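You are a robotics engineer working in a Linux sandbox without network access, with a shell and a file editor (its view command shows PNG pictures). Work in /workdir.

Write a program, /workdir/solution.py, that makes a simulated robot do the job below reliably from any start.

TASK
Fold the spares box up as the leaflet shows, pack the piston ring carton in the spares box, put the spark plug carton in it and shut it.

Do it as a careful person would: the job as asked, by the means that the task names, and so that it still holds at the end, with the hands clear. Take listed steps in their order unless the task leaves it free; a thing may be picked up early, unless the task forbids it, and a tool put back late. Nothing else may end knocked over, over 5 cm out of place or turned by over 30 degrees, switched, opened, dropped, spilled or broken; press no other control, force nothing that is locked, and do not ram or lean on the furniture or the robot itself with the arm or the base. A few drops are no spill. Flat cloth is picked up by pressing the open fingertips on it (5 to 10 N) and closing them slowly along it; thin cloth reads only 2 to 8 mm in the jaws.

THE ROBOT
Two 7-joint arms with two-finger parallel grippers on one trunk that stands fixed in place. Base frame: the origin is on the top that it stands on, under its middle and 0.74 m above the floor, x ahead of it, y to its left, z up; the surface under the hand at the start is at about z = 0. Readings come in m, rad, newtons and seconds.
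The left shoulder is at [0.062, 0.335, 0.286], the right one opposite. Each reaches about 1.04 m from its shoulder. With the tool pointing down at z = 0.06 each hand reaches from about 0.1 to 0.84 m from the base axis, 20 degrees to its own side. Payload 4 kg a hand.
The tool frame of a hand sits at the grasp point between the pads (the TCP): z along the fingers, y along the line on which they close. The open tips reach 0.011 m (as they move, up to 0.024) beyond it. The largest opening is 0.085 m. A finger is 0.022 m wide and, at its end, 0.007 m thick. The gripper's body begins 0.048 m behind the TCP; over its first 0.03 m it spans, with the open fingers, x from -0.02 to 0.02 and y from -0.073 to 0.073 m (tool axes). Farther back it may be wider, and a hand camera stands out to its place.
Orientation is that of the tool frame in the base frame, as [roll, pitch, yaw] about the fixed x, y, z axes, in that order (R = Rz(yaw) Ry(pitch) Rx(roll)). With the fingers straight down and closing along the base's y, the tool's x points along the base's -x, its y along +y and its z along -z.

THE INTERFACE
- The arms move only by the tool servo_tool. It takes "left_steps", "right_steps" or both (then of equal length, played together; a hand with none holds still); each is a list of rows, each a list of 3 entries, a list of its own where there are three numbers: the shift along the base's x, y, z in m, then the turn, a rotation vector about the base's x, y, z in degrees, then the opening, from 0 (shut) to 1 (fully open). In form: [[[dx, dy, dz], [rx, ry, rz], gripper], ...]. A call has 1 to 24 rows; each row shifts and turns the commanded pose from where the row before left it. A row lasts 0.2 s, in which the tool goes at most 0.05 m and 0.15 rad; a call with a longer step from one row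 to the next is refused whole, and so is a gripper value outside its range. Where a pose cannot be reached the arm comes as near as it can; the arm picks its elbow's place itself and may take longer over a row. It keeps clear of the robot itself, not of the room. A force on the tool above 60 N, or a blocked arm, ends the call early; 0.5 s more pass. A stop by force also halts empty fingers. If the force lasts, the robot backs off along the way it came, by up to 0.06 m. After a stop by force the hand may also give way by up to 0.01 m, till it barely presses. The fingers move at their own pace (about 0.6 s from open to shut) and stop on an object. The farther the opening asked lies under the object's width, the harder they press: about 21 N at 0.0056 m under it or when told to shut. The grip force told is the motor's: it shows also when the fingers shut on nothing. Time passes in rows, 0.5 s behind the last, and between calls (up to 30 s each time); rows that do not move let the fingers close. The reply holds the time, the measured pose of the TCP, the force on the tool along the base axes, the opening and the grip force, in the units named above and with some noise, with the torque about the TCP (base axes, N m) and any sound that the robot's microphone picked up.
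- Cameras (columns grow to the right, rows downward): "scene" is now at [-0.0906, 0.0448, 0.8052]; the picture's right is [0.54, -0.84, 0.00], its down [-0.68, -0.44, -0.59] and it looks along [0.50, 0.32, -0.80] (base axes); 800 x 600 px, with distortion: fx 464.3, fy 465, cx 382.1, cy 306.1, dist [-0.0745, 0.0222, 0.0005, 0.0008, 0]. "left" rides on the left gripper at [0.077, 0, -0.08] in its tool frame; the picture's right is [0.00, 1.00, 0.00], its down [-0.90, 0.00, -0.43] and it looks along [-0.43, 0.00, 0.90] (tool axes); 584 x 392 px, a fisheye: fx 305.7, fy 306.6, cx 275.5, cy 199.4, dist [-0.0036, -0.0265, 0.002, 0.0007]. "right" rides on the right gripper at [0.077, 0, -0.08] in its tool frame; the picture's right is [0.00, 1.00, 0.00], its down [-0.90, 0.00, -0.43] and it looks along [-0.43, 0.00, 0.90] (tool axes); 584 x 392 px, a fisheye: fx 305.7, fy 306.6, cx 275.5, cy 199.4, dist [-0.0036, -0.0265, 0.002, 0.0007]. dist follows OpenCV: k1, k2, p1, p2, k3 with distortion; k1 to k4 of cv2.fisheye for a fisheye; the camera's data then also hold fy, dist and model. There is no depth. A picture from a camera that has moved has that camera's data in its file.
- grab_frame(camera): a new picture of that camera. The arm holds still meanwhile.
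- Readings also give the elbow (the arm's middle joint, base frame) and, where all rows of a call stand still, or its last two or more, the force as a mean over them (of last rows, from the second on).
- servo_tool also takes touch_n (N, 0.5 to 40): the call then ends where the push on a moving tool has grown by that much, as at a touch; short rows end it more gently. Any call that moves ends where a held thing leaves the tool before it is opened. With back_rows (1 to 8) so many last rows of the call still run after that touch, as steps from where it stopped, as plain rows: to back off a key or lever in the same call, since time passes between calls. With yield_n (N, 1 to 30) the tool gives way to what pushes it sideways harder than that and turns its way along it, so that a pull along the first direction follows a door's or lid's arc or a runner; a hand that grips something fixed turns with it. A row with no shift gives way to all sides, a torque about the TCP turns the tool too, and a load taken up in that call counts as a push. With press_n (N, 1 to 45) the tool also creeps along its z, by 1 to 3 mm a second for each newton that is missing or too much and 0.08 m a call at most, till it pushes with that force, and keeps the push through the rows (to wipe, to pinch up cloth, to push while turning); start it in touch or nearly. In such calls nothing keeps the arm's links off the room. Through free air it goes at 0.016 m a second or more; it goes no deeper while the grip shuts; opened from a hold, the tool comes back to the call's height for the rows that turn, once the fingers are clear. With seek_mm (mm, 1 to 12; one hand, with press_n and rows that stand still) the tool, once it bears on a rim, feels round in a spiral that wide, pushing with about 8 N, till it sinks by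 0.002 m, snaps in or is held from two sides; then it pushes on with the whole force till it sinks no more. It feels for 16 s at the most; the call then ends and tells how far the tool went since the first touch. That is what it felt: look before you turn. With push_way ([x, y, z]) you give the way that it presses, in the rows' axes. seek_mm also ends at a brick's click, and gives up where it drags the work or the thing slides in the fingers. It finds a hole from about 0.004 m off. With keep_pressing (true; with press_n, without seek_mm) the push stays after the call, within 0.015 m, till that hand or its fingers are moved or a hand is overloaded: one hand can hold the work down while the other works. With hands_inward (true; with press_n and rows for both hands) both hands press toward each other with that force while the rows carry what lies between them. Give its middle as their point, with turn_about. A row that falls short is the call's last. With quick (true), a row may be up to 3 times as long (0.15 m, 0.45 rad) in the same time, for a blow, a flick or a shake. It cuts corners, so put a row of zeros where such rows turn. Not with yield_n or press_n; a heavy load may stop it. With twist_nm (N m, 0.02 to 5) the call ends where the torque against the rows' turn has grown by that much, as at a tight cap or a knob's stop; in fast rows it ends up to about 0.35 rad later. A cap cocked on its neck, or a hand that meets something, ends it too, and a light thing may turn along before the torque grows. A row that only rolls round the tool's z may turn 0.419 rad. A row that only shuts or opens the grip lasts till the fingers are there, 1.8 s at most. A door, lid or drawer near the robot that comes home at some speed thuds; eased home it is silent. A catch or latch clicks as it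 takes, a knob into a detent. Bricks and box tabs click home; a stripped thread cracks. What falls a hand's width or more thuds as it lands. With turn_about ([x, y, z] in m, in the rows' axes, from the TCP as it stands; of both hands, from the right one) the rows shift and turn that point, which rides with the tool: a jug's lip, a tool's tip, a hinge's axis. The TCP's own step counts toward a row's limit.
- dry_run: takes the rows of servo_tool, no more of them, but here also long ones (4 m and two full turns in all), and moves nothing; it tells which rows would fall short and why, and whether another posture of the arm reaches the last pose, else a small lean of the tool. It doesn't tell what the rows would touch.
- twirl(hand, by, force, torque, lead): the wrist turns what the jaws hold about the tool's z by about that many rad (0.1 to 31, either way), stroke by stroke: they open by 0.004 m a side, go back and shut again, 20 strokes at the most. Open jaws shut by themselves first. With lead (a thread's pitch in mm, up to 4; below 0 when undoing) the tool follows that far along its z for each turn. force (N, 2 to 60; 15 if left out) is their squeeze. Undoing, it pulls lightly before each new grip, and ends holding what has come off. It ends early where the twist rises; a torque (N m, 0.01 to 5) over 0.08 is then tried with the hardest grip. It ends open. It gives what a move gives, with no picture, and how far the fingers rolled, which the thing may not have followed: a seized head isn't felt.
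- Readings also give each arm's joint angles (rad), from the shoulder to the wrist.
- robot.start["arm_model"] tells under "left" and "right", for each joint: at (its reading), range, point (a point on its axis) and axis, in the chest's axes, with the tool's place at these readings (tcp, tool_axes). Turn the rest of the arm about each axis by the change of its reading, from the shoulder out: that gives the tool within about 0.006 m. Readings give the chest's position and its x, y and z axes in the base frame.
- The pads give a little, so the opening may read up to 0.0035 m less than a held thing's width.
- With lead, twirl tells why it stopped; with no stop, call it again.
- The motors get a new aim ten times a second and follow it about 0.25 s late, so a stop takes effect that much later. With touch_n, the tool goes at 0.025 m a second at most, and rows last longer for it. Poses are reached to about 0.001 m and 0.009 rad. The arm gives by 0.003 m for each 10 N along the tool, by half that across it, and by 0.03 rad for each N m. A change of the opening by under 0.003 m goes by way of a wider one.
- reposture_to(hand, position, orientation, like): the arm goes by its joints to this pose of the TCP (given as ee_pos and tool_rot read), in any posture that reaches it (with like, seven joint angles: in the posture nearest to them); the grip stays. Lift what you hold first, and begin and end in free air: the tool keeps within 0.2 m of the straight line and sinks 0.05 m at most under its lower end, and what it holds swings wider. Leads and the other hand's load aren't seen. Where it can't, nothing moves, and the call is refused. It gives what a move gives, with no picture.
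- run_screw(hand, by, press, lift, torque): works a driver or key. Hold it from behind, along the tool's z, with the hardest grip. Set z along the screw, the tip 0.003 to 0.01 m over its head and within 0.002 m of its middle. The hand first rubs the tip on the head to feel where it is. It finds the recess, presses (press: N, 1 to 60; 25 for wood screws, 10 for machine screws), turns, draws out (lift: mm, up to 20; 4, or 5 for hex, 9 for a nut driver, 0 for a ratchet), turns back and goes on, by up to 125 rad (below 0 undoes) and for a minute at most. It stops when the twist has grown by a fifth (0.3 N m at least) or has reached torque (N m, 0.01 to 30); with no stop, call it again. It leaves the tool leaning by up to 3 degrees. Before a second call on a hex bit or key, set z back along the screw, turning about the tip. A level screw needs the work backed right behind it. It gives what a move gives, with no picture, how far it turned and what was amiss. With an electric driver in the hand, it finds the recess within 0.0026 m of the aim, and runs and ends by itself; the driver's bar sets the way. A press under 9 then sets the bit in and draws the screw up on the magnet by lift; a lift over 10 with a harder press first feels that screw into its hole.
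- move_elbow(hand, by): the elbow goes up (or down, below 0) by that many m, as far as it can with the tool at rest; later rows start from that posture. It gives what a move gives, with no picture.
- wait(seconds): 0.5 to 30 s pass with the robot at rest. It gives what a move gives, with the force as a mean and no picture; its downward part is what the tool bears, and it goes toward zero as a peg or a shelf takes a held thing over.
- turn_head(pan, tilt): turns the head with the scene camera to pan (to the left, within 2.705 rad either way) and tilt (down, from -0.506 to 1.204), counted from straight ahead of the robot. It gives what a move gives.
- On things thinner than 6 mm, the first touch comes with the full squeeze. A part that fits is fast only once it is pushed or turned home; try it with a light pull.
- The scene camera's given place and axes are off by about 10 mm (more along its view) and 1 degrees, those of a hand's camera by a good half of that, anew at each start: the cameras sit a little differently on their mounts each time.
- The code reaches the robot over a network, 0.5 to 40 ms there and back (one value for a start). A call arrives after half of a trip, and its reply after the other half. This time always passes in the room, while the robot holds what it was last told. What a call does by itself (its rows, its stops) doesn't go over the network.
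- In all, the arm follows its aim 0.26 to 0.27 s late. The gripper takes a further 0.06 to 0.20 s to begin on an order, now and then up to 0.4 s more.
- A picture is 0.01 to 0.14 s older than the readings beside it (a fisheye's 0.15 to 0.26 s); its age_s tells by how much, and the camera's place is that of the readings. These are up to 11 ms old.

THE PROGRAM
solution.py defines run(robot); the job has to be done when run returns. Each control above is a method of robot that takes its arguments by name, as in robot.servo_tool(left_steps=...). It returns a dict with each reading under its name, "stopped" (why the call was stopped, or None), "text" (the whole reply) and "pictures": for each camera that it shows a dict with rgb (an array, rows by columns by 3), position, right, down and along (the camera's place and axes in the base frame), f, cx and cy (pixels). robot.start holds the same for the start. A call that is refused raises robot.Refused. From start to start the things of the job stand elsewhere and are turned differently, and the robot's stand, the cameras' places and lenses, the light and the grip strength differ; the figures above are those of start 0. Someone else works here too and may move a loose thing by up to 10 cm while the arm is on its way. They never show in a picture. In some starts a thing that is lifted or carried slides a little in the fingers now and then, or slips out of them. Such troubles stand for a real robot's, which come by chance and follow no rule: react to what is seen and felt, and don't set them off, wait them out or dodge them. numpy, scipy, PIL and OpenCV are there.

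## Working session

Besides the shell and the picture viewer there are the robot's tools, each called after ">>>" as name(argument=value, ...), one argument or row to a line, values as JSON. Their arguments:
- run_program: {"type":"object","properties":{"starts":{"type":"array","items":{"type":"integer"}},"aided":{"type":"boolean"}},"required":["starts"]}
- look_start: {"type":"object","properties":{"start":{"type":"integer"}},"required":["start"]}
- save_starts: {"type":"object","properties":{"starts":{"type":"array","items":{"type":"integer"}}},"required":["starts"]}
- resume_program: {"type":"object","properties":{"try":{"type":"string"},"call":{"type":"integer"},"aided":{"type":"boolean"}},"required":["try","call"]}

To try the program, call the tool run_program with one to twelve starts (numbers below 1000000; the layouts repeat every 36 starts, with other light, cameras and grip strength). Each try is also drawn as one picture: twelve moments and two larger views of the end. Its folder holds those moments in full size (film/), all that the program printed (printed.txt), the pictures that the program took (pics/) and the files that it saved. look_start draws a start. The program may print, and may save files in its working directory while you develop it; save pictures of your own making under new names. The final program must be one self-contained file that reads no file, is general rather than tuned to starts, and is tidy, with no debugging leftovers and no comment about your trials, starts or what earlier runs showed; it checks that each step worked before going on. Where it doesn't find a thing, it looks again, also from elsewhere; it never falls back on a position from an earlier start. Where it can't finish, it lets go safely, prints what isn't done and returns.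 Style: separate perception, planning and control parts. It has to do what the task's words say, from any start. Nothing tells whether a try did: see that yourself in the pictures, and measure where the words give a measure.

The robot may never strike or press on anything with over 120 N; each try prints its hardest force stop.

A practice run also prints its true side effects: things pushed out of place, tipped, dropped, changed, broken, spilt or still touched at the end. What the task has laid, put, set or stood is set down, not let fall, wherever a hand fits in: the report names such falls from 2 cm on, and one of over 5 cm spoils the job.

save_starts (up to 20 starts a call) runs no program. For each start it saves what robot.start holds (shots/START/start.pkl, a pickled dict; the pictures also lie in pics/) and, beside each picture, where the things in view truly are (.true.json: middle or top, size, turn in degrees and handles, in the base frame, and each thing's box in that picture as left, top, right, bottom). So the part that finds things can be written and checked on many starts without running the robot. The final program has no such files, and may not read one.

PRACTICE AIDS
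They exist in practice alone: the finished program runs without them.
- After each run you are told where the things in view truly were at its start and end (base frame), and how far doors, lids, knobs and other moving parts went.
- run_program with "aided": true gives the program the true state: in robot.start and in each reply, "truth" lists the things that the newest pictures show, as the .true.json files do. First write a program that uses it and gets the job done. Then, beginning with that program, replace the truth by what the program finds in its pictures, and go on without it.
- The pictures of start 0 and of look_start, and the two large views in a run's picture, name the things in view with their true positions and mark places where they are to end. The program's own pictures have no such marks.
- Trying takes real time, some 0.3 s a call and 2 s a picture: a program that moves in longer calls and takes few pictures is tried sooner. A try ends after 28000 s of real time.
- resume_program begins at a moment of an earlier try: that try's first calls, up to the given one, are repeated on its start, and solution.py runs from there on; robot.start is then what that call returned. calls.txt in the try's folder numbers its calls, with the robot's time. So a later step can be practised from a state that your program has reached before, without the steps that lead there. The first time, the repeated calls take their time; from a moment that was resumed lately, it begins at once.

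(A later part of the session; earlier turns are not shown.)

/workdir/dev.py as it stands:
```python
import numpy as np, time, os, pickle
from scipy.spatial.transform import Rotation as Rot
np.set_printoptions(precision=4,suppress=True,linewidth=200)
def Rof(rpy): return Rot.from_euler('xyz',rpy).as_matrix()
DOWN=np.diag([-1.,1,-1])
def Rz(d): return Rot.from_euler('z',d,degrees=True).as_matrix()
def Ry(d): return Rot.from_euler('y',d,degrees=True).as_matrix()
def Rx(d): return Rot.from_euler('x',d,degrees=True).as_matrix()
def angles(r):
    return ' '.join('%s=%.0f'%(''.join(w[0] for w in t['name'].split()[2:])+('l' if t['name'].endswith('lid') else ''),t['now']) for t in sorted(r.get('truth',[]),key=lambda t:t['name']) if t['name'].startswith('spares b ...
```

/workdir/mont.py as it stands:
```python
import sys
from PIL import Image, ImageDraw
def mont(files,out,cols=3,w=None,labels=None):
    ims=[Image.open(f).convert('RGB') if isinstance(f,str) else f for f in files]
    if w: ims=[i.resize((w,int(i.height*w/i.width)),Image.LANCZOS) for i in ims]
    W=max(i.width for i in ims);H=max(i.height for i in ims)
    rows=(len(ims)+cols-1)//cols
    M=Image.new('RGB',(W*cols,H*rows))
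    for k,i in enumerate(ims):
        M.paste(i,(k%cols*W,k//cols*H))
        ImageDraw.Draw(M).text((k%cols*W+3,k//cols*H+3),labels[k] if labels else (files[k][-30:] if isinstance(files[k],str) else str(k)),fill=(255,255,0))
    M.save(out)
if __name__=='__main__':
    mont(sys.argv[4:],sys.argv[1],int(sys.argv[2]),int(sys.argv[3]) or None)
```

>>> run_program(
  starts=[3],
  aided=true,
)

```text
start 3: the program ran to its end; ended at 73 s after 47 calls; force stops 0; side effects: none; picture: runs/004_start3/film.png
truly, at the start (base frame, m): spares box middle [0.261, 0.509, 0.002], turned 44.0 degrees; piston ring carton middle [0.518, 0.384, 0.009], turned 108.0 degrees; spares box inside top [0.26, 0.511, 0.003], turned 44.0 degrees; spark plug carton middle [0.619, 0.249, 0.011], turned -9.0 degrees; box leaflet middle [0.232, 0.059, 0.133], turned 137.0 degrees; sweet wrapper middle [0.514, 0.076, 0.0], its own corners [[0.527, 0.094, 0.0], [0.492, 0.075, 0.0], [0.5, 0.059, 0.0], [0.535, 0.078, 0.0]], 100% lying open; pebble middle [0.52, 0.099, 0.002], turned -175.0 degrees; spares box right front ear middle [0.41, 0.516, 0.002], turned to -0.0 degrees (shut 90.0, open 0.0); spares box right side middle [0.343, 0.587, 0.002], turned to -0.0 degrees (shut 90.0, open 0.0); spares box right back ear middle [0.276, 0.657, 0.002], turned to 0.0 degrees (shut 90.0, open 0.0); spares box front wall middle [0.328, 0.439, 0.002], turned to -0.0 degrees (shut 90.0, open 0.0); spares box wall top middle [0.348, 0.418, 0.002], turned to -0.0 degrees (shut 90.0, open 0.0); spares box inner wall middle [0.368, 0.397, 0.002], turned to -0.0 degrees (shut 90.0, open 0.0); spares box back wall middle [0.194, 0.58, 0.002], turned to -0.0 degrees (shut 90.0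, open 0.0); spares box right lid wing middle [0.202, 0.719, 0.002], turned to 0.0 degrees (shut 90.0, open 0.0); spares box left front ear middle [0.247, 0.362, 0.002], turned to -0.0 degrees (shut 90.0, open 0.0)
truly, at the end (base frame, m): spares box middle [0.261, 0.509, 0.002], turned 44.0 degrees; piston ring carton middle [0.518, 0.384, 0.009], turned 108.0 degrees; spark plug carton middle [0.619, 0.249, 0.011], turned -9.0 degrees; pebble middle [0.52, 0.099, 0.002], turned -175.0 degrees; sweet wrapper middle [0.514, 0.076, 0.0], its own corners [[0.527, 0.094, 0.0], [0.492, 0.075, 0.0], [0.5, 0.059, 0.0], [0.535, 0.078, 0.0]], 100% lying open; spares box inner wall middle [0.368, 0.397, 0.002], turned to -0.0 degrees (shut 90.0, open 0.0); spares box wall top middle [0.348, 0.418, 0.002], turned to -0.0 degrees (shut 90.0, open 0.0); box leaflet middle [0.232, 0.059, 0.133], turned 137.0 degrees; spares box left front ear middle [0.247, 0.362, 0.002], turned to -0.0 degrees (shut 90.0, open 0.0); spares box front wall middle [0.328, 0.439, 0.002], turned to -0.0 degrees (shut 90.0, open 0.0); bottle cap middle [0.587, -0.474, 0.194], turned 135.0 degrees; spares box left side middle [0.18, 0.432, 0.002], turned to -0.0 degrees (shut 90.0, open 0.0); solvent bottle middle [0.587, -0.474, 0.099], turned 135.0 degrees; fallen leaf middle [0.768, 0.214, 0.002], turned 100.0 degrees; fallen leaf middle [0.785, 0.106, 0.002], turned 18.0 degrees; spares box right side middle [0.343, 0.587, 0.002], turned to -0.0 degrees (shut 90.0, open 0.0)
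truly, parts that move: spares box right front ear turns from 90 (shut) to 0 (open) degrees: -0 at the start, -0 to -0 on the way, -0 at the end; spares box right side turns from 90 (shut) to 0 (open) degrees: -0 at the start, -0 to -0 on the way, -0 at the end; spares box right back ear turns from 90 (shut) to 0 (open) degrees: 0 at the start, 0 to 0 on the way, 0 at the end; spares box front wall turns from 90 (shut) to 0 (open) degrees: -0 at the start, -0 to -0 on the way, -0 at the end; spares box wall top turns from 90 (shut) to 0 (open) degrees: -0 at the start, -0 to -0 on the way, -0 at the end; spares box inner wall turns from 90 (shut) to 0 (open) degrees: -0 at the start, -0 to -0 on the way, -0 at the end; spares box back wall turns from 90 (shut) to 0 (open) degrees: -0 at the start, -0 to -0 on the way, -0 at the end; spares box right lid wing turns from 90 (shut) to 0 (open) degrees: 0 at the start, 0 to 0 on the way, 0 at the end
9, 0.002], 'size': [0.016, 0.013, 0.008], 'yaw': -175.0, 'tilt': 25, 'foot_top_z': [-0.006, 0.009]}, {'name': 'sweet wrapper', 'centre': [0.514, 0.076, 0.0], 'corners': [[0.5, 0.059, 0.0], [0.535, 0.078, 0.0], [0.527, 0.094, 0.0], [0.492, 0.075, 0.0]], 'top_z': 0.0, 'own_corners': [[0.527, 0.094, 0.0], [0.492, 0.075, 0.0], [0.5, 0.059, 0.0], [0.535, 0.078, 0.0]], 'lies_open': 1.0}, {'name': 'spares box inner wall', 'centre': [0.368, 0.397, 0.002], 'handles': [[0.38, 0.385, 0.002]], 'moves': 'turns', 'axis': [-0.73, -0.69, 0.0], 'pivot': [0.351, 0.416, 0.002], 'now': -0.0, 'shut_open': [90.0, 0.0]}, {'name': 'spares box wall top', 'centre': [0.348, 0.418, 0.002], 'moves': 'turns', 'axis': [-0.73, -0.69, 0.0], 'pivot': [0.346, 0.42, 0.002], 'now': -0.0, 'shut_open': [90.0, 0.0]}, {'name': 'box leaflet', 'centre': [0.232, 0.059, 0.133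], 'size': [0.42, 0.193, 0.265], 'yaw': 137.0, 'tilt': 0, 'foot_top_z': [0.0, 0.265]}, {'name': 'spares box left front ear', 'centre': [0.247, 0.362, 0.002], 'handles': [[0.27, 0.352, 0.002]], 'moves': 'turns', 'axis': [-0.73, -0.69, 0.0], 'pivot': [0.227, 0.382, 0.002], 'now': -0.0, 'shut_open': [90.0, 0.0]}, {'name': 'spares box front wall', 'centre': [0.328, 0.439, 0.002], 'moves': 'turns', 'axis': [-0.73, -0.69, 0.0], 'pivot': [0.311, 0.457, 0.002], 'now': -0.0, 'shut_open': [90.0, 0.0]}, {'name': 'bottle cap', 'centre': [0.587, -0.474, 0.194], 'size': [0.034, 0.034, 0.016], 'yaw': 135.0, 'tilt': 0, 'foot_top_z': [0.186, 0.202]}, {'name': 'spares box right front ear', 'centre': [0.41, 0.516, 0.002], 'handles': [[0.422, 0.496, 0.002]], 'moves': 'turns', 'axis': [-0.73, -0.69, 0.0], 'pivot': [0.39, 0.538, 0.002], 'now': -0.0, 'shut_open': [90.0, 0.0]}, {'name': 'spares box left side', 'centre': [0.18, 0.432, 0.002], 'moves': 'turns', 'axis': [-0.69, 0.73, 0.0], 'pivot': [0.199, 0.45, 0.002], 'now': -0.0, 'shut_open': [90.0, 0.0]}, {'name': 'solvent bottle', 'centre': [0.587, -0.474, 0.099], 'size': [0.068, 0.068, 0.198], 'yaw': 135.0, 'tilt': 0, 'foot_top_z': [0.0, 0.198]}, {'name': 'fallen leaf', 'centre': [0.768, 0.214, 0.002], 'size': [0.03, 0.018, 0.003], 'yaw': 100.0, 'tilt': 0, 'foot_top_z': [0.0, 0.003]}], 'pictures': {}}
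[0.4202, 0.201, 0.0408] [-0.6, -0.1, 0.2]
0.1 0.0079 [0.4198, 0.2007, 0.0242] [-0.4, 0.0, 0.8]
0.25 0.0207 [0.4197, 0.201, 0.024] [0.6, -1.0, 1.2]
0.5 0.043 [0.4196, 0.2011, 0.0221] [0.0, -0.5, 0.0]
0.75 0.0637 [0.4197, 0.2006, 0.0181] [0.4, 0.1, 1.2]
1 0.0854 [0.4198, 0.2004, 0.0108] [-0.8, -0.3, 1.5]
```

```bash
cd /workdir; cut -c1-260 runs/004_start3/printed.txt | grep -v -E "elbow|joint|chest|head|right_"; python3 - <<'E'
from PIL import Image
import glob
from mont import mont
f=sorted(glob.glob('runs/004_start3/pics/*left.png'))[1:]
mont([Image.open(x).rotate(180) for x in f],'v/a.png',2,900)
E
```

```text
3.4 None err [0.0011 0.0015 0.0004] [0.034 0.    0.034] [-0.4, -0.2, 0.4] 0.0854 16
5.9 None err [ 0.0005  0.0007 -0.0013] [ 0.2668 -0.1058 -0.1896] [0.6, 0.3, -0.7] 0.0852 16
10.2 None err [ 0.0005 -0.0007 -0.0004] [-0.0385  0.1381 -0.0699] [-0.3, -0.4, 0.3] 0.0852 14
11.8 None err [-0.0001  0.0006 -0.0003] [-0.2043 -0.0402  0.33  ] [-0.2, -0.1, 0.8] 0.0852 16
16.2 None err [-0.0002  0.0005 -0.0001] [0.0909 0.1148 0.3203] [-0.6, 0.0, -0.2] 0.0852 16
18.1 None err [-0.0005  0.0013 -0.0004] [ 0.0911 -0.172  -0.0911] [0.5, -0.1, 0.3] 0.0001 16
18.8 None err [-0.0004  0.0016 -0.0002] [-0.0236 -0.2865 -0.0913] [-0.2, 0.4, 0.4] 0.0001 16
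22.5 stopped in row 16 (left hand): the force on the tool changed by as much as was asked; the commanded pose now lies on the row's line, as far along as the tool got err [0.     0.001  0.0139] [-0.0235 -0.1719 -0.0913] [-0.2, -0.3, 0.8] 0.0001 16
time_s: 22.5
left_ee_pos: [0.42, 0.201, 0.0239]
left_tool_rot: [3.142, 0.003, 3.14]
left_force: [-0.2, -0.3, 0.8]
left_torque: [0.01, -0.02, -0.01]
left_width: 0.0001
left_grip_force: 23.3
stopped in row 16 (left hand): the force on the tool changed by as much as was asked; the commanded pose now lies on the row's line, as far along as the tool got
[0.42, 0.201, 0.0239] [-0.1, -0.1, -0.3]
[0.42, 0.201, 0.0239] [0.0, 0.2, -0.3]
[0.42, 0.201, 0.0239] [-0.9, -0.5, 0.6]
0.002 [0.4202, 0.2009, 0.026] [0.4, -0.3, -0.4]
-0.001 [0.4202, 0.2008, 0.0249] [0.6, -0.4, 0.4]
-0.001 [0.4201, 0.2008, 0.024] [0.0, 0.0, 0.3]
-0.001 [0.4201, 0.2008, 0.0239] [-0.3, 0.9, 3.1]
-0.001 [0.4202, 0.2008, 0.0239] [-0.2, 0.3, 5.6]
-0.001 [0.4202, 0.2008, 0.0239] [-1.9, -0.2, 8.2]
-0.001 [0.4202, 0.2008, 0.0239] [-3.0, 0.4, 10.4]
0 [0.4202, 0.2008, 0.0239] [-2.1, 0.4, 11.1]
0 [0.4202, 0.2008, 0.0239] [-2.1, 1.2, 10.8]
0.001 [0.4202, 0.2008, 0.0239] [-0.8, 0.9, 7.2]
0.001 [0.4202, 0.2008, 0.0239] [-0.5, 1.0, 5.3]
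0.001 [0.4202, 0.2008, 0.0239] [-0.6, 1.3, 2.9]
0.001 [0.4201, 0.2008, 0.024] [-0.7, -0.6, 1.0]
0.001 [0.4201, 0.2011, 0.0251] [0.1, 0.2, 0.5]
0.001 [0.4202, 0.201, 0.0257] [-0.1, 0.2, -0.6]
time_s: 46.4
left_ee_pos: [0.4203, 0.2009, 0.0239]
left_tool_rot: [-3.14, 0.002, 3.14]
left_force: [-2.6, -0.1, 10.9]
left_mean force: [-1.88, 0.42, 8.95]
left_still pressing with: 10
left_torque: [0.01, 0.14, 0.0]
left_width: 0.0001
left_grip_force: 23.3
[0.4203, 0.2009, 0.0239] [-1.7, -0.3, 10.2]
{'stopped': None, 'text': 'right hand would fall short: row 1 (row 1: the arm would meet the other arm; short by 0.318 m and 0.436 rad; no clear posture reaches the last pose from here)', 'right hand would fall short': 'row 1 (row 1: the arm would meet the oth
[0.4202, 0.201, 0.0408] [-0.6, -0.1, 0.2]
0.1 0.0079 [0.4198, 0.2007, 0.0242] [-0.4, 0.0, 0.8]
0.25 0.0207 [0.4197, 0.201, 0.024] [0.6, -1.0, 1.2]
0.5 0.043 [0.4196, 0.2011, 0.0221] [0.0, -0.5, 0.0]
0.75 0.0637 [0.4197, 0.2006, 0.0181] [0.4, 0.1, 1.2]
1 0.0854 [0.4198, 0.2004, 0.0108] [-0.8, -0.3, 1.5]
```

View /workdir/v/a.png

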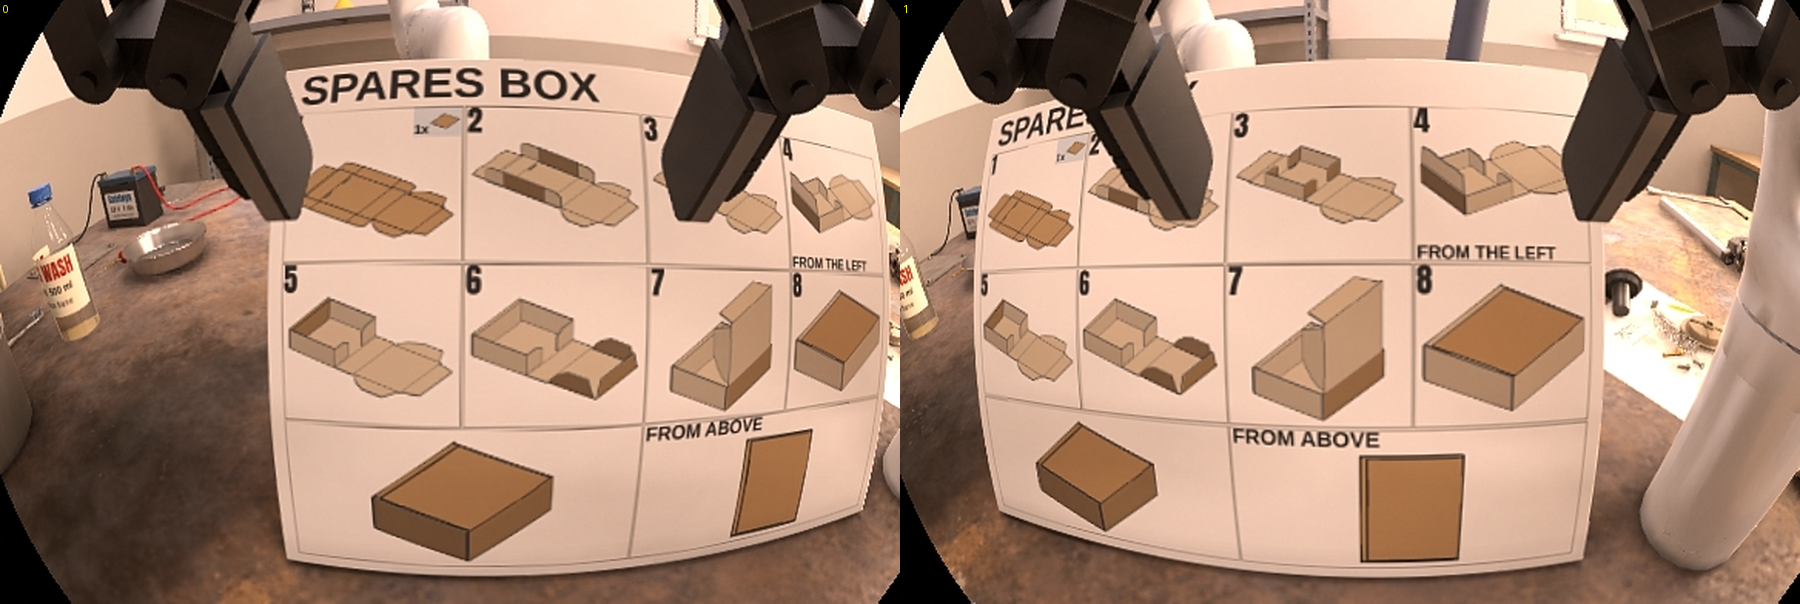

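```bash
cd /workdir; cat > cam.py <<'E'
import numpy as np, cv2, json
from PIL import Image
def load(f):
    d=json.load(open(f.replace('.png','.json'))); d['rgb']=np.array(Image.open(f).convert('RGB')); return d
def project(d,P):
    R=np.array([d['right'],d['down'],d['along']]); X=(np.asarray(P)-d['position'])@R.T
    k=d['dist']
    if d['model']=='fisheye':
        r=np.hypot(X[...,0],X[...,1])+1e-12; t=np.arctan2(r,X[...,2])
        td=t*(1+k[0]*t**2+k[1]*t**4+k[2]*t**6+k[3]*t**8); x=X[...,0]/r*td; y=X[...,1]/r*td
    else:
        a=X[...,0]/X[...,2]; b=X[...,1]/X[...,2]; r2=a*a+b*b; s=1+k[0]*r2+k[1]*r2**2+k[4]*r2**3
        x=a*s+2*k[2]*a*b+k[3]*(r2+2*a*a); y=b*s+k[2]*(r2+2*b*b)+2*k[3]*a*b
    return np.stack([d['f']*x+d['cx'],d['fy']*y+d['cy']],-1)
def rect(d,c,yaw,ur,vr,res,z=0.003):
    u=np.arange(ur[0],ur[1],res); v=np.arange(vr[1],vr[0],-res); U,V=np.meshgrid(u,v); a=np.radians(yaw)
    P=np.stack([c[0]+U*np.cos(a)-V*np.sin(a),c[1]+U*np.sin(a)+V*np.cos(a),U*0+z],-1)
    m=project(d,P).astype(np.float32); return cv2.remap(d['rgb'],m[...,0],m[...,1],cv2.INTER_CUBIC)
E
python3 - <<'E'
from cam import *
ims=[]
for f,ur in(('007',(-0.32,-0.08)),('004',(-0.04,0.2))):
    d=load(f'runs/003_start3/pics/{f}_left.png')
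    res=0.00025
    im=rect(d,[0.261,0.509],-46,ur,(-0.15,0.15),res)
    for u in np.arange(np.ceil(ur[0]*50)/50,ur[1],0.02):
        x=int((u-ur[0])/res); cv2.line(im,(x,0),(x,im.shape[0]),(0,0,255),1); cv2.putText(im,'%d'%round(u*1000),(x+2,14),0,0.5,(255,255,255),1)
    for v in np.arange(-0.14,0.15,0.02):
        y=int((0.15-v)/res); cv2.line(im,(0,y),(im.shape[1],y),(0,0,255),1); cv2.putText(im,'%d'%round(v*1000),(2,y-2),0,0.5,(255,255,255),1)
    ims.append(im)
Image.fromarray(np.hstack(ims)).save('v/a.png')
E
```

```text
(no output)
```

View /workdir/v/a.png

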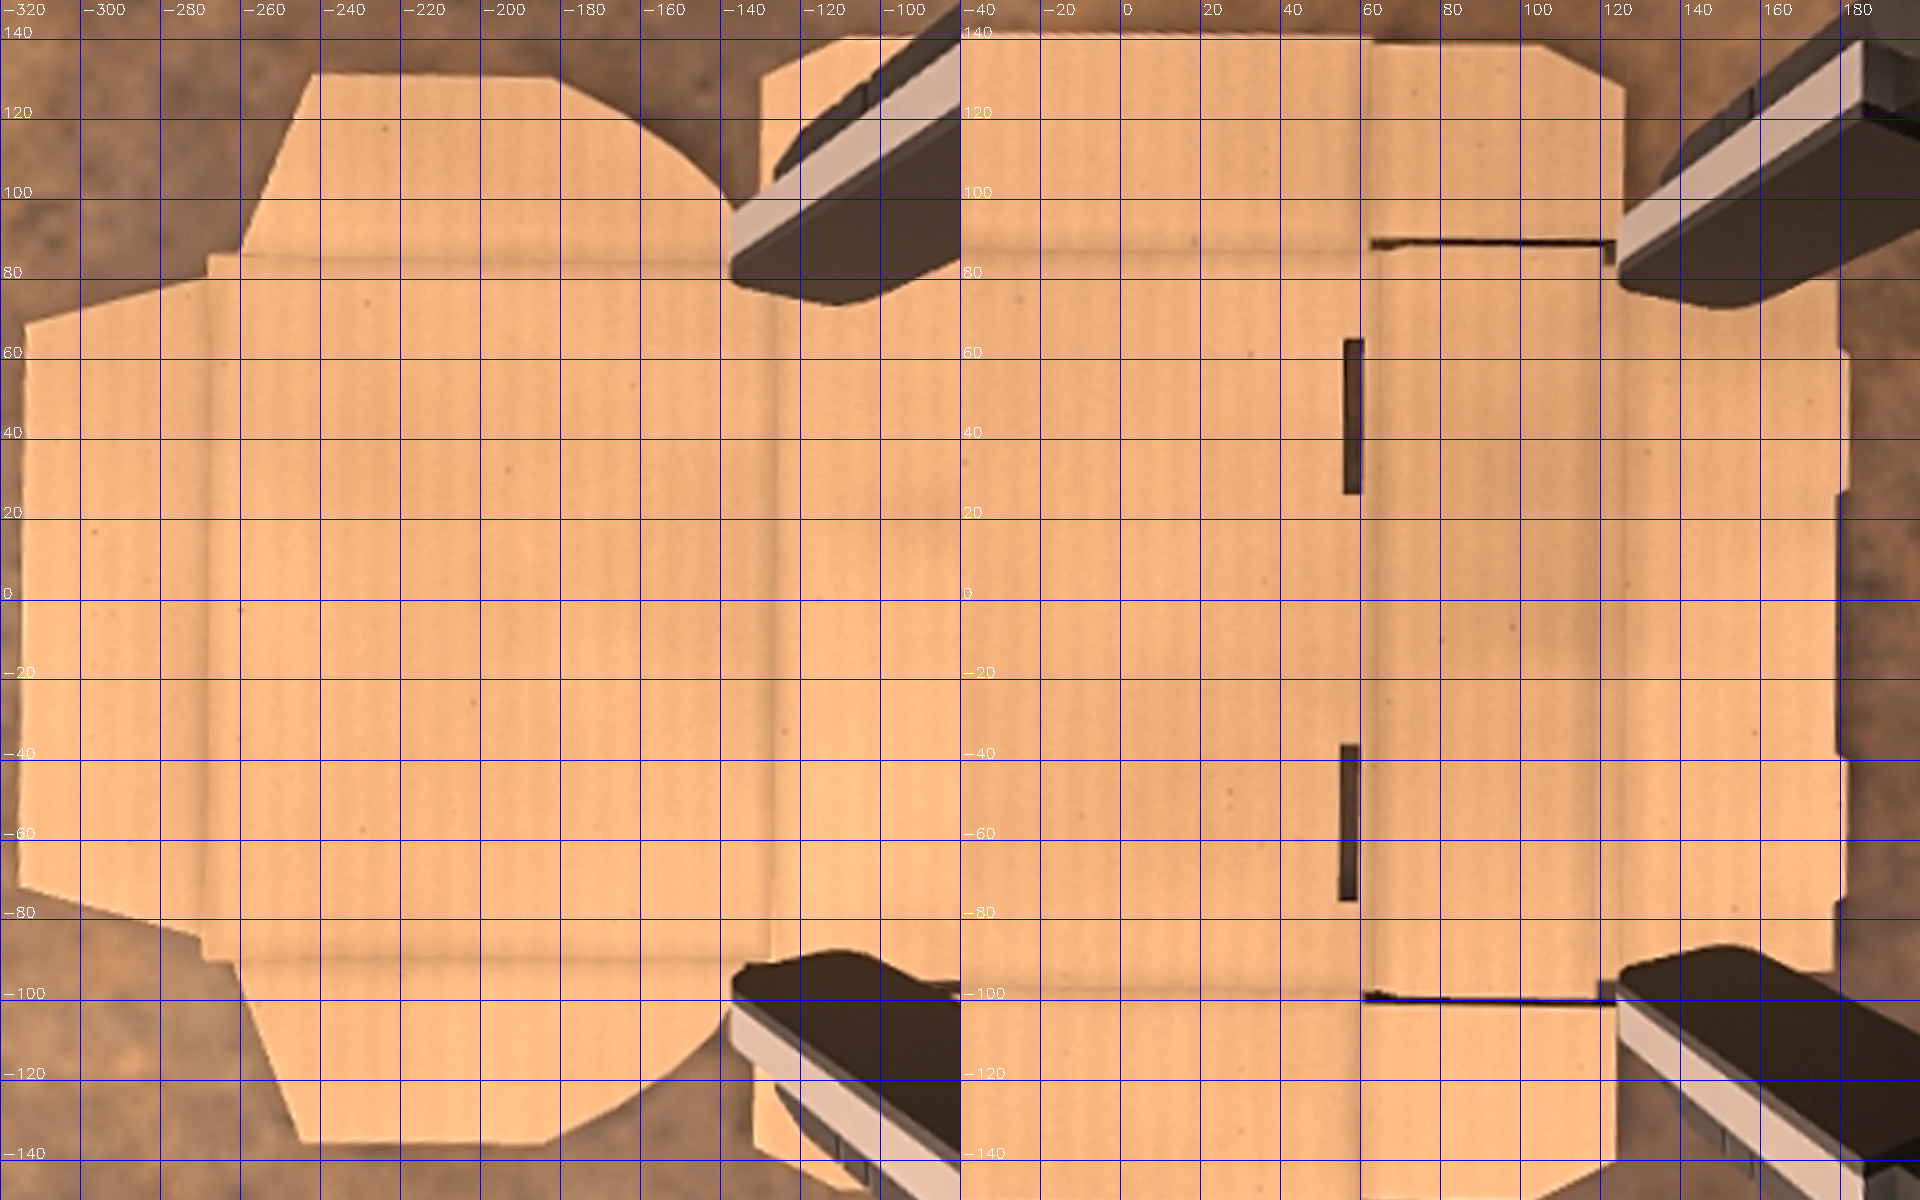

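```bash
cd /workdir; cat >> dev.py <<'E'
HANDS=('left','right')
def tipz(g): return float(np.interp(g,[0,0.1,0.25,0.5,0.75,0.9,1],[0.0239,0.0241,0.0239,0.022,0.018,0.0142,0.0108]))
class Dev:
    def __init__(s,robot,state=None):
        s.robot=robot; s.r=r=robot.start
        s.cmd={h:[np.array(r[h+'_ee_pos']),Rof(r[h+'_tool_rot']),min(1,max(0,r[h+'_width']/0.085))] for h in HANDS}
        s.T={}
        s.see(r)
    def see(s,r):
        for t in r.get('truth',[]): s.T[t['name']]=t
    def frame(s,hint=-45):
        b=s.T['spares box']; yaw=b['yaw']-90
        yaw=(yaw-hint+90)%180-90+hint
        s.c=np.array([*b['centre'][:2],0]); s.yaw=yaw; s.B=Rz(yaw)
    def W(s,p): return s.c+s.B@np.array(p,float)
    def L(s,p): return s.B.T@(np.array(p,float)-s.c)
    def pose(s,tip,R,g,off=(0,0,0)):
        "tip and R in the box frame; off: tool-frame offset of the point from the middle of the tips"
        Rw=s.B@R
        return [s.W(tip)-Rw@(np.array(off)+[0,0,tipz(g)]),Rw,g]
    def run(s,step=0.04,rstep=0.13,say='',still=0,**kw):
        paths={h:kw.pop(h) for h in HANDS if h in kw}
        rows={h:[] for h in paths}; poses={h:[] for h in paths}
        cur={h:s.cmd[h] for h in paths}
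        for k in range(max(len(p) for p in paths.values())):
            seg={}; n=1
            for h,p in paths.items():
                q=p[min(k,len(p)-1)]; dp=q[0]-cur[h][0]; rv=Rot.from_matrix(q[1]@cur[h][1].T).as_rotvec()
                seg[h]=(dp,rv,q); n=max(n,int(np.ceil(max(np.linalg.norm(dp)/step,np.linalg.norm(rv)/rstep)-1e-6)))
            for h,(dp,rv,q) in seg.items():
                for i in range(n):
                    g=cur[h][2]+(q[2]-cur[h][2])*(i+1)/n
                    rows[h].append([list(dp/n),list(np.degrees(rv/n)),float(min(1,max(0,g)))])
                    poses[h].append([cur[h][0]+dp*(i+1)/n,Rot.from_rotvec(rv*(i+1)/n).as_matrix()@cur[h][1],g])
                cur[h]=q
        for h in paths:
            rows[h]+=[[[0,0,0],[0,0,0],float(cur[h][2])]]*still; poses[h]+=[cur[h]]*still
        N=len(rows[h])
        for i in range(0,N,24):
            r=s.robot.servo_tool(**{h+'_steps':rows[h][i:i+24] for h in paths},**kw)
            s.r=r; s.see(r)
            if r['stopped']:
                for h in paths:
                    m=np.array(r[h+'_ee_pos']); P=[s.cmd[h]]+poses[h][i:i+24]; best=None
                    for a,b in zip(P,P[1:]):
                        d=b[0]-a[0]; t=np.clip((m-a[0])@d/(d@d+1e-12),0,1); e=np.linalg.norm(a[0]+t*d-m)
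                        if best is None or e<best[0]: best=(e,a[0]+t*d,b[1],b[2])
                    s.cmd[h]=list(best[1:])
                break
            for h in paths: s.cmd[h]=poses[h][min(i+23,N-1)]
        s.show(say,paths)
        return r
    def tip(s,h):
        r=s.r; return s.L(np.array(r[h+'_ee_pos'])+Rof(r[h+'_tool_rot'])[:,2]*tipz(r[h+'_width']/0.085))
    def show(s,say,hands=HANDS):
        r=s.r; o=f"{say} t={r['time_s']}"
        for h in hands:
            e=s.B.T@(np.array(r[h+'_ee_pos'])-s.cmd[h][0]); F=s.B.T@np.array(r.get(h+'_mean force',r[h+'_force']))
            o+=f" {h[0]}:tip{np.round(s.tip(h)*1000,1)} e{np.round(e*1000,1)} F{np.round(F,1)} w{r[h+'_width']*1000:.0f}"
        T={t['name']:t for t in r.get('truth',[])}
        if 'spares box' in T:
            b=T['spares box']; o+=f" box{np.round(s.L(b['centre'])*1000)} y{(b['yaw']-s.yaw)%180-90:.0f} t{b['tilt']}"
        o+=' | '+angles(r)
        extra=[l for l in r['text'].split('\n') if not l.startswith(('time_s','left_','right_','chest','head','left joints','right joints'))]
        print(o,' '.join(extra)[:260])
    def pic(s,cam):
        r=s.robot.grab_frame(camera=cam); s.see(r); return r['pictures'][cam]
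E
cat > solution.py <<'E'
import sys; sys.path.insert(0,'/workdir')
from dev import *
def run(robot):
    d=Dev(robot); d.frame()
    RR=Rz(90)@DOWN    # camera to -v
    RR=Rz(180)@Ry(-10)@DOWN   # camera to +u, hand leaning to +u
    RR=Ry(15)@Rz(180)@DOWN
    RL=Ry(-10)@DOWN
    d.run(left=[d.pose([-0.05,0.16,0.2],RL,0)],right=[d.pose([0.3,-0.1,0.35],Rz(90)@DOWN,0)],say='up')
    d.run(right=[d.pose([0.15,0,0.2],RR,0),d.pose([0.15,0,0.02],RR,0)],say='over')
    d.run(right=[d.pose([0.15,0,0.001],RR,0)],step=0.005,say='press',still=2)
    RL=DOWN
    P=lambda v,z: d.pose([-0.03,v,z],RL,0,(0,-0.007,0))
    d.run(left=[P(0.145,0.02),P(0.145,0.0007)],step=0.02,say='down')
    d.run(left=[P(0.130,0.0007)],step=0.001,touch_n=2.5,say='touch')
    v0=d.L(d.cmd['left'][0])[1]-0.007; print(v0)
    L=0.051; hv=v0-L
    def arc(a): 
        a=np.radians(a); drop=np.interp(a,[0.1,0.5,1.57],[0,0.004,0.008])
        r=L-0.0007
        if a<=np.pi/2: return P(hv+r*np.cos(a),0.0007+r*np.sin(a)-drop)
        return P(hv+0.043*np.cos(a)+0.0015*np.sin(a),0.0015+0.043*np.sin(a)-0.0015*np.cos(a))
    for a0,a1 in((0,5),(5,10),(10,20),(20,30),(30,45),(45,60),(60,90)):
        d.run(left=[arc(a) for a in np.linspace(a0,a1,4)[1:]],still=2,say=f'arc{a1}')
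    d.pic('left'); d.pic('right')
    for A in(90,110,130,150,170):
        d.run(left=[arc(a) for a in np.arange(90,A+1,5)],still=2,say=f'arc{A}')
        d.run(left=[arc(a) for a in np.arange(A,89,-10)]+[P(0.145,0.04)],still=2,say=f'back')
    for k in range(3):
        d.r=robot.wait(seconds=10); d.show('wait')
    d.pic('right')
E
```

```text
(no output)
```

>>> run_program(
  starts=[14],
  aided=true,
)

```text
start 14: the program ran to its end; ended at 84 s after 28 calls; force stops 0; side effects: none; picture: runs/005_start14/film.png
truly, at the start (base frame, m): spares box middle [0.421, 0.282, 0.002], turned 48.0 degrees; piston ring carton middle [0.58, 0.014, 0.009], turned 60.0 degrees; spares box inside top [0.42, 0.283, 0.003], turned 48.0 degrees; spark plug carton middle [0.673, 0.068, 0.011], turned 50.0 degrees; spares box right back ear middle [0.424, 0.43, 0.002], turned to 0.0 degrees (shut 90.0, open 0.0); spares box right side middle [0.496, 0.365, 0.002], turned to -0.0 degrees (shut 90.0, open 0.0); spares box back wall middle [0.349, 0.347, 0.002], turned to -0.0 degrees (shut 90.0, open 0.0); spares box right lid wing middle [0.346, 0.486, 0.002], turned to 0.0 degrees (shut 90.0, open 0.0); spares box right front ear middle [0.569, 0.3, 0.002], turned to -0.0 degrees (shut 90.0, open 0.0); bottle cap middle [0.587, -0.615, 0.194], turned 135.0 degrees; spares box lid middle [0.28, 0.408, 0.002], turned to 0.0 degrees (shut 90.0, open 0.0); spares box front wall middle [0.494, 0.217, 0.002], turned to -0.0 degrees (shut 90.0, open 0.0); spares box wall top middle [0.515, 0.197, 0.002], turned to -0.0 degrees (shut 90.0, open 0.0); spares box left back ear middle [0.274, 0.263, 0.002], turned to 0.0 degrees (shut 90.0, open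 0.0); spares box left side middle [0.346, 0.198, 0.002], turned to -0.0 degrees (shut 90.0, open 0.0); spares box inner wall middle [0.536, 0.178, 0.002], turned to -0.0 degrees (shut 90.0, open 0.0)
truly, at the end (base frame, m): spares box middle [0.421, 0.281, 0.002], turned 48.0 degrees; piston ring carton middle [0.58, 0.014, 0.009], turned 60.0 degrees; spares box inside top [0.419, 0.282, 0.003], turned 48.0 degrees; spark plug carton middle [0.673, 0.068, 0.011], turned 50.0 degrees; spares box right side middle [0.496, 0.364, 0.002], turned to -0.0 degrees (shut 90.0, open 0.0); spares box right back ear middle [0.424, 0.429, 0.002], turned to 0.0 degrees (shut 90.0, open 0.0); spares box right front ear middle [0.568, 0.299, 0.002], turned to 0.0 degrees (shut 90.0, open 0.0); spares box back wall middle [0.348, 0.346, 0.002], turned to 0.0 degrees (shut 90.0, open 0.0); spares box right lid wing middle [0.346, 0.485, 0.002], turned to 0.0 degrees (shut 90.0, open 0.0); spares box inner wall middle [0.535, 0.178, 0.002], turned to -0.0 degrees (shut 90.0, open 0.0); spares box wall top middle [0.514, 0.197, 0.002], turned to -0.0 degrees (shut 90.0, open 0.0); spares box front wall middle [0.493, 0.216, 0.002], turned to 0.0 degrees (shut 90.0, open 0.0); spares box lid middle [0.28, 0.408, 0.002], turned to 0.0 degrees (shut 90.0, open 0.0); spares box left front ear middle [0.418, 0.133, 0.002], turned to 0.0 degrees (shut 90.0, open 0.0); spares box left side middle [0.345, 0.198, 0.002], turned to 0.0 degrees (shut 90.0, open 0.0); spares box left back ear middle [0.274, 0.263, 0.002], turned to 0.0 degrees (shut 90.0, open 0.0)
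truly, parts that move: spares box right back ear turns from 90 (shut) to 0 (open) degrees: 0 at the start, 0 to 0 on the way, 0 at the end; spares box right side turns from 90 (shut) to 0 (open) degrees: -0 at the start, -0 to -0 on the way, -0 at the end; spares box back wall turns from 90 (shut) to 0 (open) degrees: -0 at the start, -0 to -0 on the way, 0 at the end; spares box right lid wing turns from 90 (shut) to 0 (open) degrees: 0 at the start, 0 to 0 on the way, 0 at the end; spares box right front ear turns from 90 (shut) to 0 (open) degrees: -0 at the start, -0 to -0 on the way, 0 at the end; spares box lid turns from 90 (shut) to 0 (open) degrees: 0 at the start, 0 to 0 on the way, 0 at the end; spares box front wall turns from 90 (shut) to 0 (open) degrees: -0 at the start, -0 to -0 on the way, 0 at the end; spares box wall top turns from 90 (shut) to 0 (open) degrees: -0 at the start, -0 to -0 on the way, -0 at the end
1. -1.  2.] y0 t0 | bw=0 fw=0 iw=-0 lbe=0 lfe=0 ls=0 ll=0 rbe=0 rfe=0 rlw=0 rs=-0 wt=-0 
arc90 t=27.0 l:tip[-30.5  91.2  43.3] e[-0.6  0.8  0.3] F[ 0.3  0.  -0.1] w0 box[ 1. -1.  2.] y0 t0 | bw=0 fw=0 iw=-0 lbe=0 lfe=0 ls=0 ll=0 rbe=0 rfe=0 rlw=0 rs=-0 wt=-0 
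back t=28.6 l:tip[-30.8 152.7  39.4] e[-0.9  0.7 -0.6] F[ 0.4  0.5 -0.1] w0 box[ 1. -1.  2.] y0 t0 | bw=0 fw=0 iw=-0 lbe=0 lfe=0 ls=0 ll=0 rbe=0 rfe=0 rlw=0 rs=-0 wt=-0 
arc110 t=30.7 l:tip[-30.3  77.2  42.8] e[-0.4  0.2  0.4] F[-0.   0.2  0.2] w0 box[ 1. -1.  2.] y0 t0 | bw=0 fw=0 iw=-0 lbe=0 lfe=0 ls=0 ll=0 rbe=0 rfe=0 rlw=0 rs=-0 wt=-0 
back t=32.7 l:tip[-29.9 153.2  39.7] e[ 0.   1.2 -0.3] F[ 0.1  0.7 -0.2] w0 box[ 1. -1.  2.] y0 t0 | bw=0 fw=0 iw=-0 lbe=0 lfe=0 ls=0 ll=0 rbe=0 rfe=0 rlw=0 rs=-0 wt=-0 
arc130 t=35.7 l:tip[-30.7  64.4  35.7] e[-0.8  0.6  0.3] F[ 0.2  0.2 -0.2] w0 box[ 1. -1.  2.] y0 t0 | bw=0 fw=0 iw=-0 lbe=0 lfe=0 ls=0 ll=0 rbe=0 rfe=0 rlw=0 rs=-0 wt=-0 
back t=38.0 l:tip[-31.1 151.7  39.2] e[-1.2 -0.3 -0.8] F[0.2 0.6 0. ] w0 box[ 1. -1.  2.] y0 t0 | bw=0 fw=0 iw=-0 lbe=0 lfe=0 ls=0 ll=0 rbe=0 rfe=0 rlw=0 rs=-0 wt=-0 
arc150 t=41.8 l:tip[-30.2  54.1  24.6] e[-0.3  0.3  0.3] F[-0.1  0.1  0.2] w0 box[ 1. -1.  2.] y0 t0 | bw=0 fw=0 iw=-0 lbe=0 lfe=0 ls=0 ll=0 rbe=0 rfe=0 rlw=0 rs=-0 wt=-0 
back t=44.5 l:tip[-30.7 152.   40.3] e[-0.8  0.   0.3] F[-0.   0.2 -0.1] w0 box[ 1. -1.  2.] y0 t0 | bw=0 fw=0 iw=-0 lbe=0 lfe=0 ls=0 ll=0 rbe=0 rfe=0 rlw=0 rs=-0 wt=-0 
arc170 t=49.1 l:tip[-30.6  48.6  10.5] e[-0.7  0.3  0.1] F[-0.1 -0.  -0. ] w0 box[ 1. -1.  2.] y0 t0 | bw=0 fw=0 iw=-0 lbe=0 lfe=0 ls=0 ll=0 rbe=0 rfe=0 rlw=0 rs=-0 wt=-0 
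back t=52.3 l:tip[-30.4 152.9  40.1] e[-0.5  0.8  0.1] F[-0.   0.4  0.1] w0 box[ 1. -1.  2.] y0 t0 | bw=0 fw=0 iw=-0 lbe=0 lfe=0 ls=0 ll=0 rbe=0 rfe=0 rlw=0 rs=-0 wt=-0 
wait t=62.8 l:tip[-30.4 152.7  40.1] e[-0.5  0.7  0.1] F[0.  0.  0.1] w0 r:tip[155.5  -5.3 184.8] e[  5.3  -5.6 183.8] F[0.1 0.  0. ] w0 box[ 1. -1.  2.] y0 t0 | bw=0 fw=0 iw=-0 lbe=0 lfe=0 ls=0 ll=0 rbe=0 rfe=0 rlw=0 rs=-0 wt=-0 
wait t=73.3 l:tip[-30.4 152.7  40.1] e[-0.5  0.7  0.1] F[-0.1 -0.  -0. ] w0 r:tip[155.5  -5.3 184.8] e[  5.3  -5.6 183.8] F[-0.  -0.1  0. ] w0 box[ 1. -1.  2.] y0 t0 | bw=0 fw=0 iw=-0 lbe=0 lfe=0 ls=0 ll=0 rbe=0 rfe=0 rlw=0 rs=-0 wt=-0 
wait t=83.9 l:tip[-30.4 152.7  40.1] e[-0.5  0.7  0.1] F[-0.1  0.  -0. ] w0 r:tip[155.6  -5.2 184.8] e[  5.4  -5.5 183.8] F[ 0.  -0.1  0. ] w0 box[ 1. -1.  2.] y0 t0 | bw=0 fw=0 iw=-0 lbe=0 lfe=0 ls=0 ll=0 rbe=0 rfe=0 rlw=0 rs=-0 wt=-0
```

```bash
cd /workdir; cut -d'|' -f1 runs/005_start14/printed.txt | head -10;  grep -o "wt=.*" runs/005_start14/printed.txt | head -6; python3 mont.py v/a.png 3 500 runs/005_start14/film/0[2-4]*.png
```

```text
up t=3.6 l:tip[-49.8 160.  200.6] e[0.2 0.1 0.6] F[0.  0.4 0. ] w0 r:tip[ 300.4 -100.5  348.1] e[ 0.3 -0.6 -1.9] F[ 0.7 -0.5 -0.5] w0 box[0. 0. 2.] y0 t0 
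over t=7.2 r:tip[155.   -5.4 204.4] e[  4.9  -5.7 184.4] F[ 0.3 -0.4  0. ] w0 box[0. 0. 2.] y0 t0 
press t=8.9 r:tip[155.6  -5.2 184.9] e[  5.4  -5.5 183.9] F[-0.1  0.  -0.2] w0 box[0. 0. 2.] y0 t0 
down t=11.7 l:tip[-30.  152.3  -0.2] e[-0.   0.3 -0.9] F[-1.1 -0.   2.2] w0 box[0. 0. 2.] y0 t0 
touch t=14.9 l:tip[-29.9 141.3   2.5] e[ 0.  -0.   1.8] F[ 0.2 -0.9  1.4] w0 box[ 1. -1.  2.] y0 t0 
0.13434556116140636
arc5 t=16.4 l:tip[-29.6 140.6   4.6] e[ 0.3  0.2 -0.5] F[-0.1 -0.   0.4] w0 box[ 1. -1.  2.] y0 t0 
arc10 t=18.0 l:tip[-30.2 140.1   8.7] e[-0.3  0.2  0. ] F[-0.2 -0.2 -0.2] w0 box[ 1. -1.  2.] y0 t0 
arc20 t=19.6 l:tip[-30.1 138.3  16.1] e[-0.2  0.7  0.7] F[-0.4 -0.1  0.2] w0 box[ 1. -1.  2.] y0 t0 
arc30 t=21.1 l:tip[-30.1 135.3  22.1] e[-0.2  1.4  0.3] F[-0.1  0.2 -0.5] w0 box[ 1. -1.  2.] y0 t0 
wt=-0 
wt=-0 right hand out of reach, approached as far as the arm can: row 13 (row 13: joint 4 at its end (1 is at the shoulder); short by 0.008 m and 0.052 rad)
wt=-0 
wt=-0 
wt=-0 stopped in row 13 (left hand): the force on the tool changed by as much as was asked; the commanded pose now lies on the row's line, as far along as the tool got
wt=-0 
```

View /workdir/v/a.png

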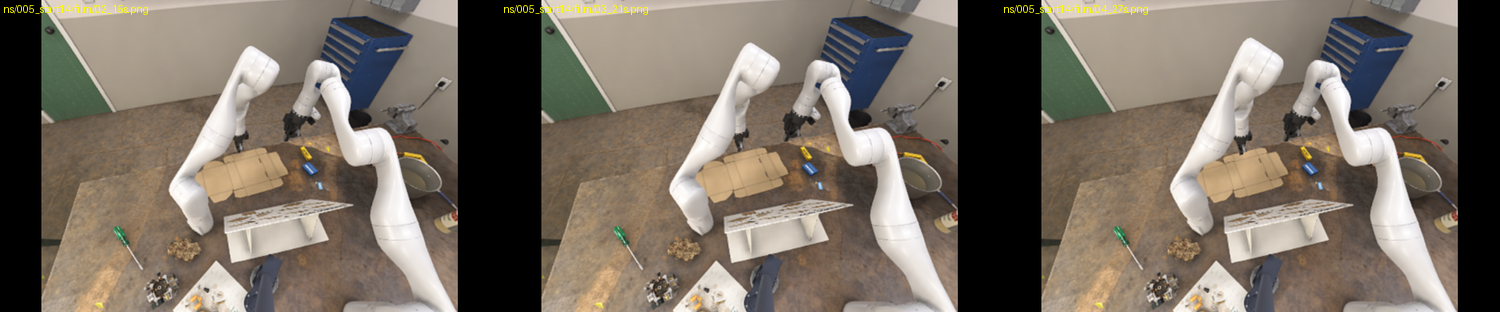

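```bash
cd /workdir; cat >> dev.py <<'E'
def lean(az,tilt,yaw):
    "hand leans by tilt toward azimuth az; camera side points to yaw+180"
    return Rz(az)@Ry(tilt)@Rz(yaw-az)@DOWN
E
cat > solution.py <<'E'
import sys; sys.path.insert(0,'/workdir')
from dev import *
def run(robot):
    d=Dev(robot); d.frame()
    RR=lean(-70,25,110)
    d.run(left=[d.pose([-0.05,0.16,0.2],DOWN,0)],right=[d.pose([0.3,-0.1,0.3],RR,0)],say='up')
    d.run(right=[d.pose([0.12,0,0.2],RR,0),d.pose([0.12,0,0.02],RR,0)],say='over')
    d.run(right=[d.pose([0.12,0,0.002],RR,0)],step=0.005,say='press',still=2)
    for name,RL,g,off in(('back',DOWN,0,(0,-0.007,0)),('side',Rz(-90)@DOWN,0,(0.011,0,0)),('pad',Rx(-6)@DOWN,0.5,(0,0.0215,0))):
        if name=='side': off=(-0.011,0,0)
        P=lambda v,z: d.pose([-0.03,v,z],RL,g,off)
        d.run(left=[P(0.143,0.05),P(0.143,0.01)],step=0.02,say=name)
        d.run(left=[P(0.143,0.0005)],step=0.003,say='down',still=2)
        for v in np.arange(0.139,0.1335,-0.001):
            d.run(left=[P(v,0.0005)],still=3,say='in %.0f'%(v*1000))
        for z in(0.002,0.004,0.007,0.01):
            d.run(left=[P(v,z)],still=3,say='up %.0f'%(z*1000))
        d.pic('right'); d.pic('left')
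        d.run(left=[P(0.15,0.01),P(0.15,0.05)],step=0.02,say='off')
E
cat > show.sh <<'E'
#!/bin/bash
# prints the newest run's log, with hinge angles that are not zero
d=$(ls -d /workdir/runs/* | sort -t/ -k4 -n | tail -1); echo $d
sed -E 's/ [a-z]+=-?0\b//g; s/\[ +/[/g; s/ +/ /g; s/the force on the tool changed by as much as was asked; the commanded pose now lies on the row.s line, as far along as the tool got/TOUCH/' $d/printed.txt
E
chmod +x show.sh
```

```text
(no output)
```

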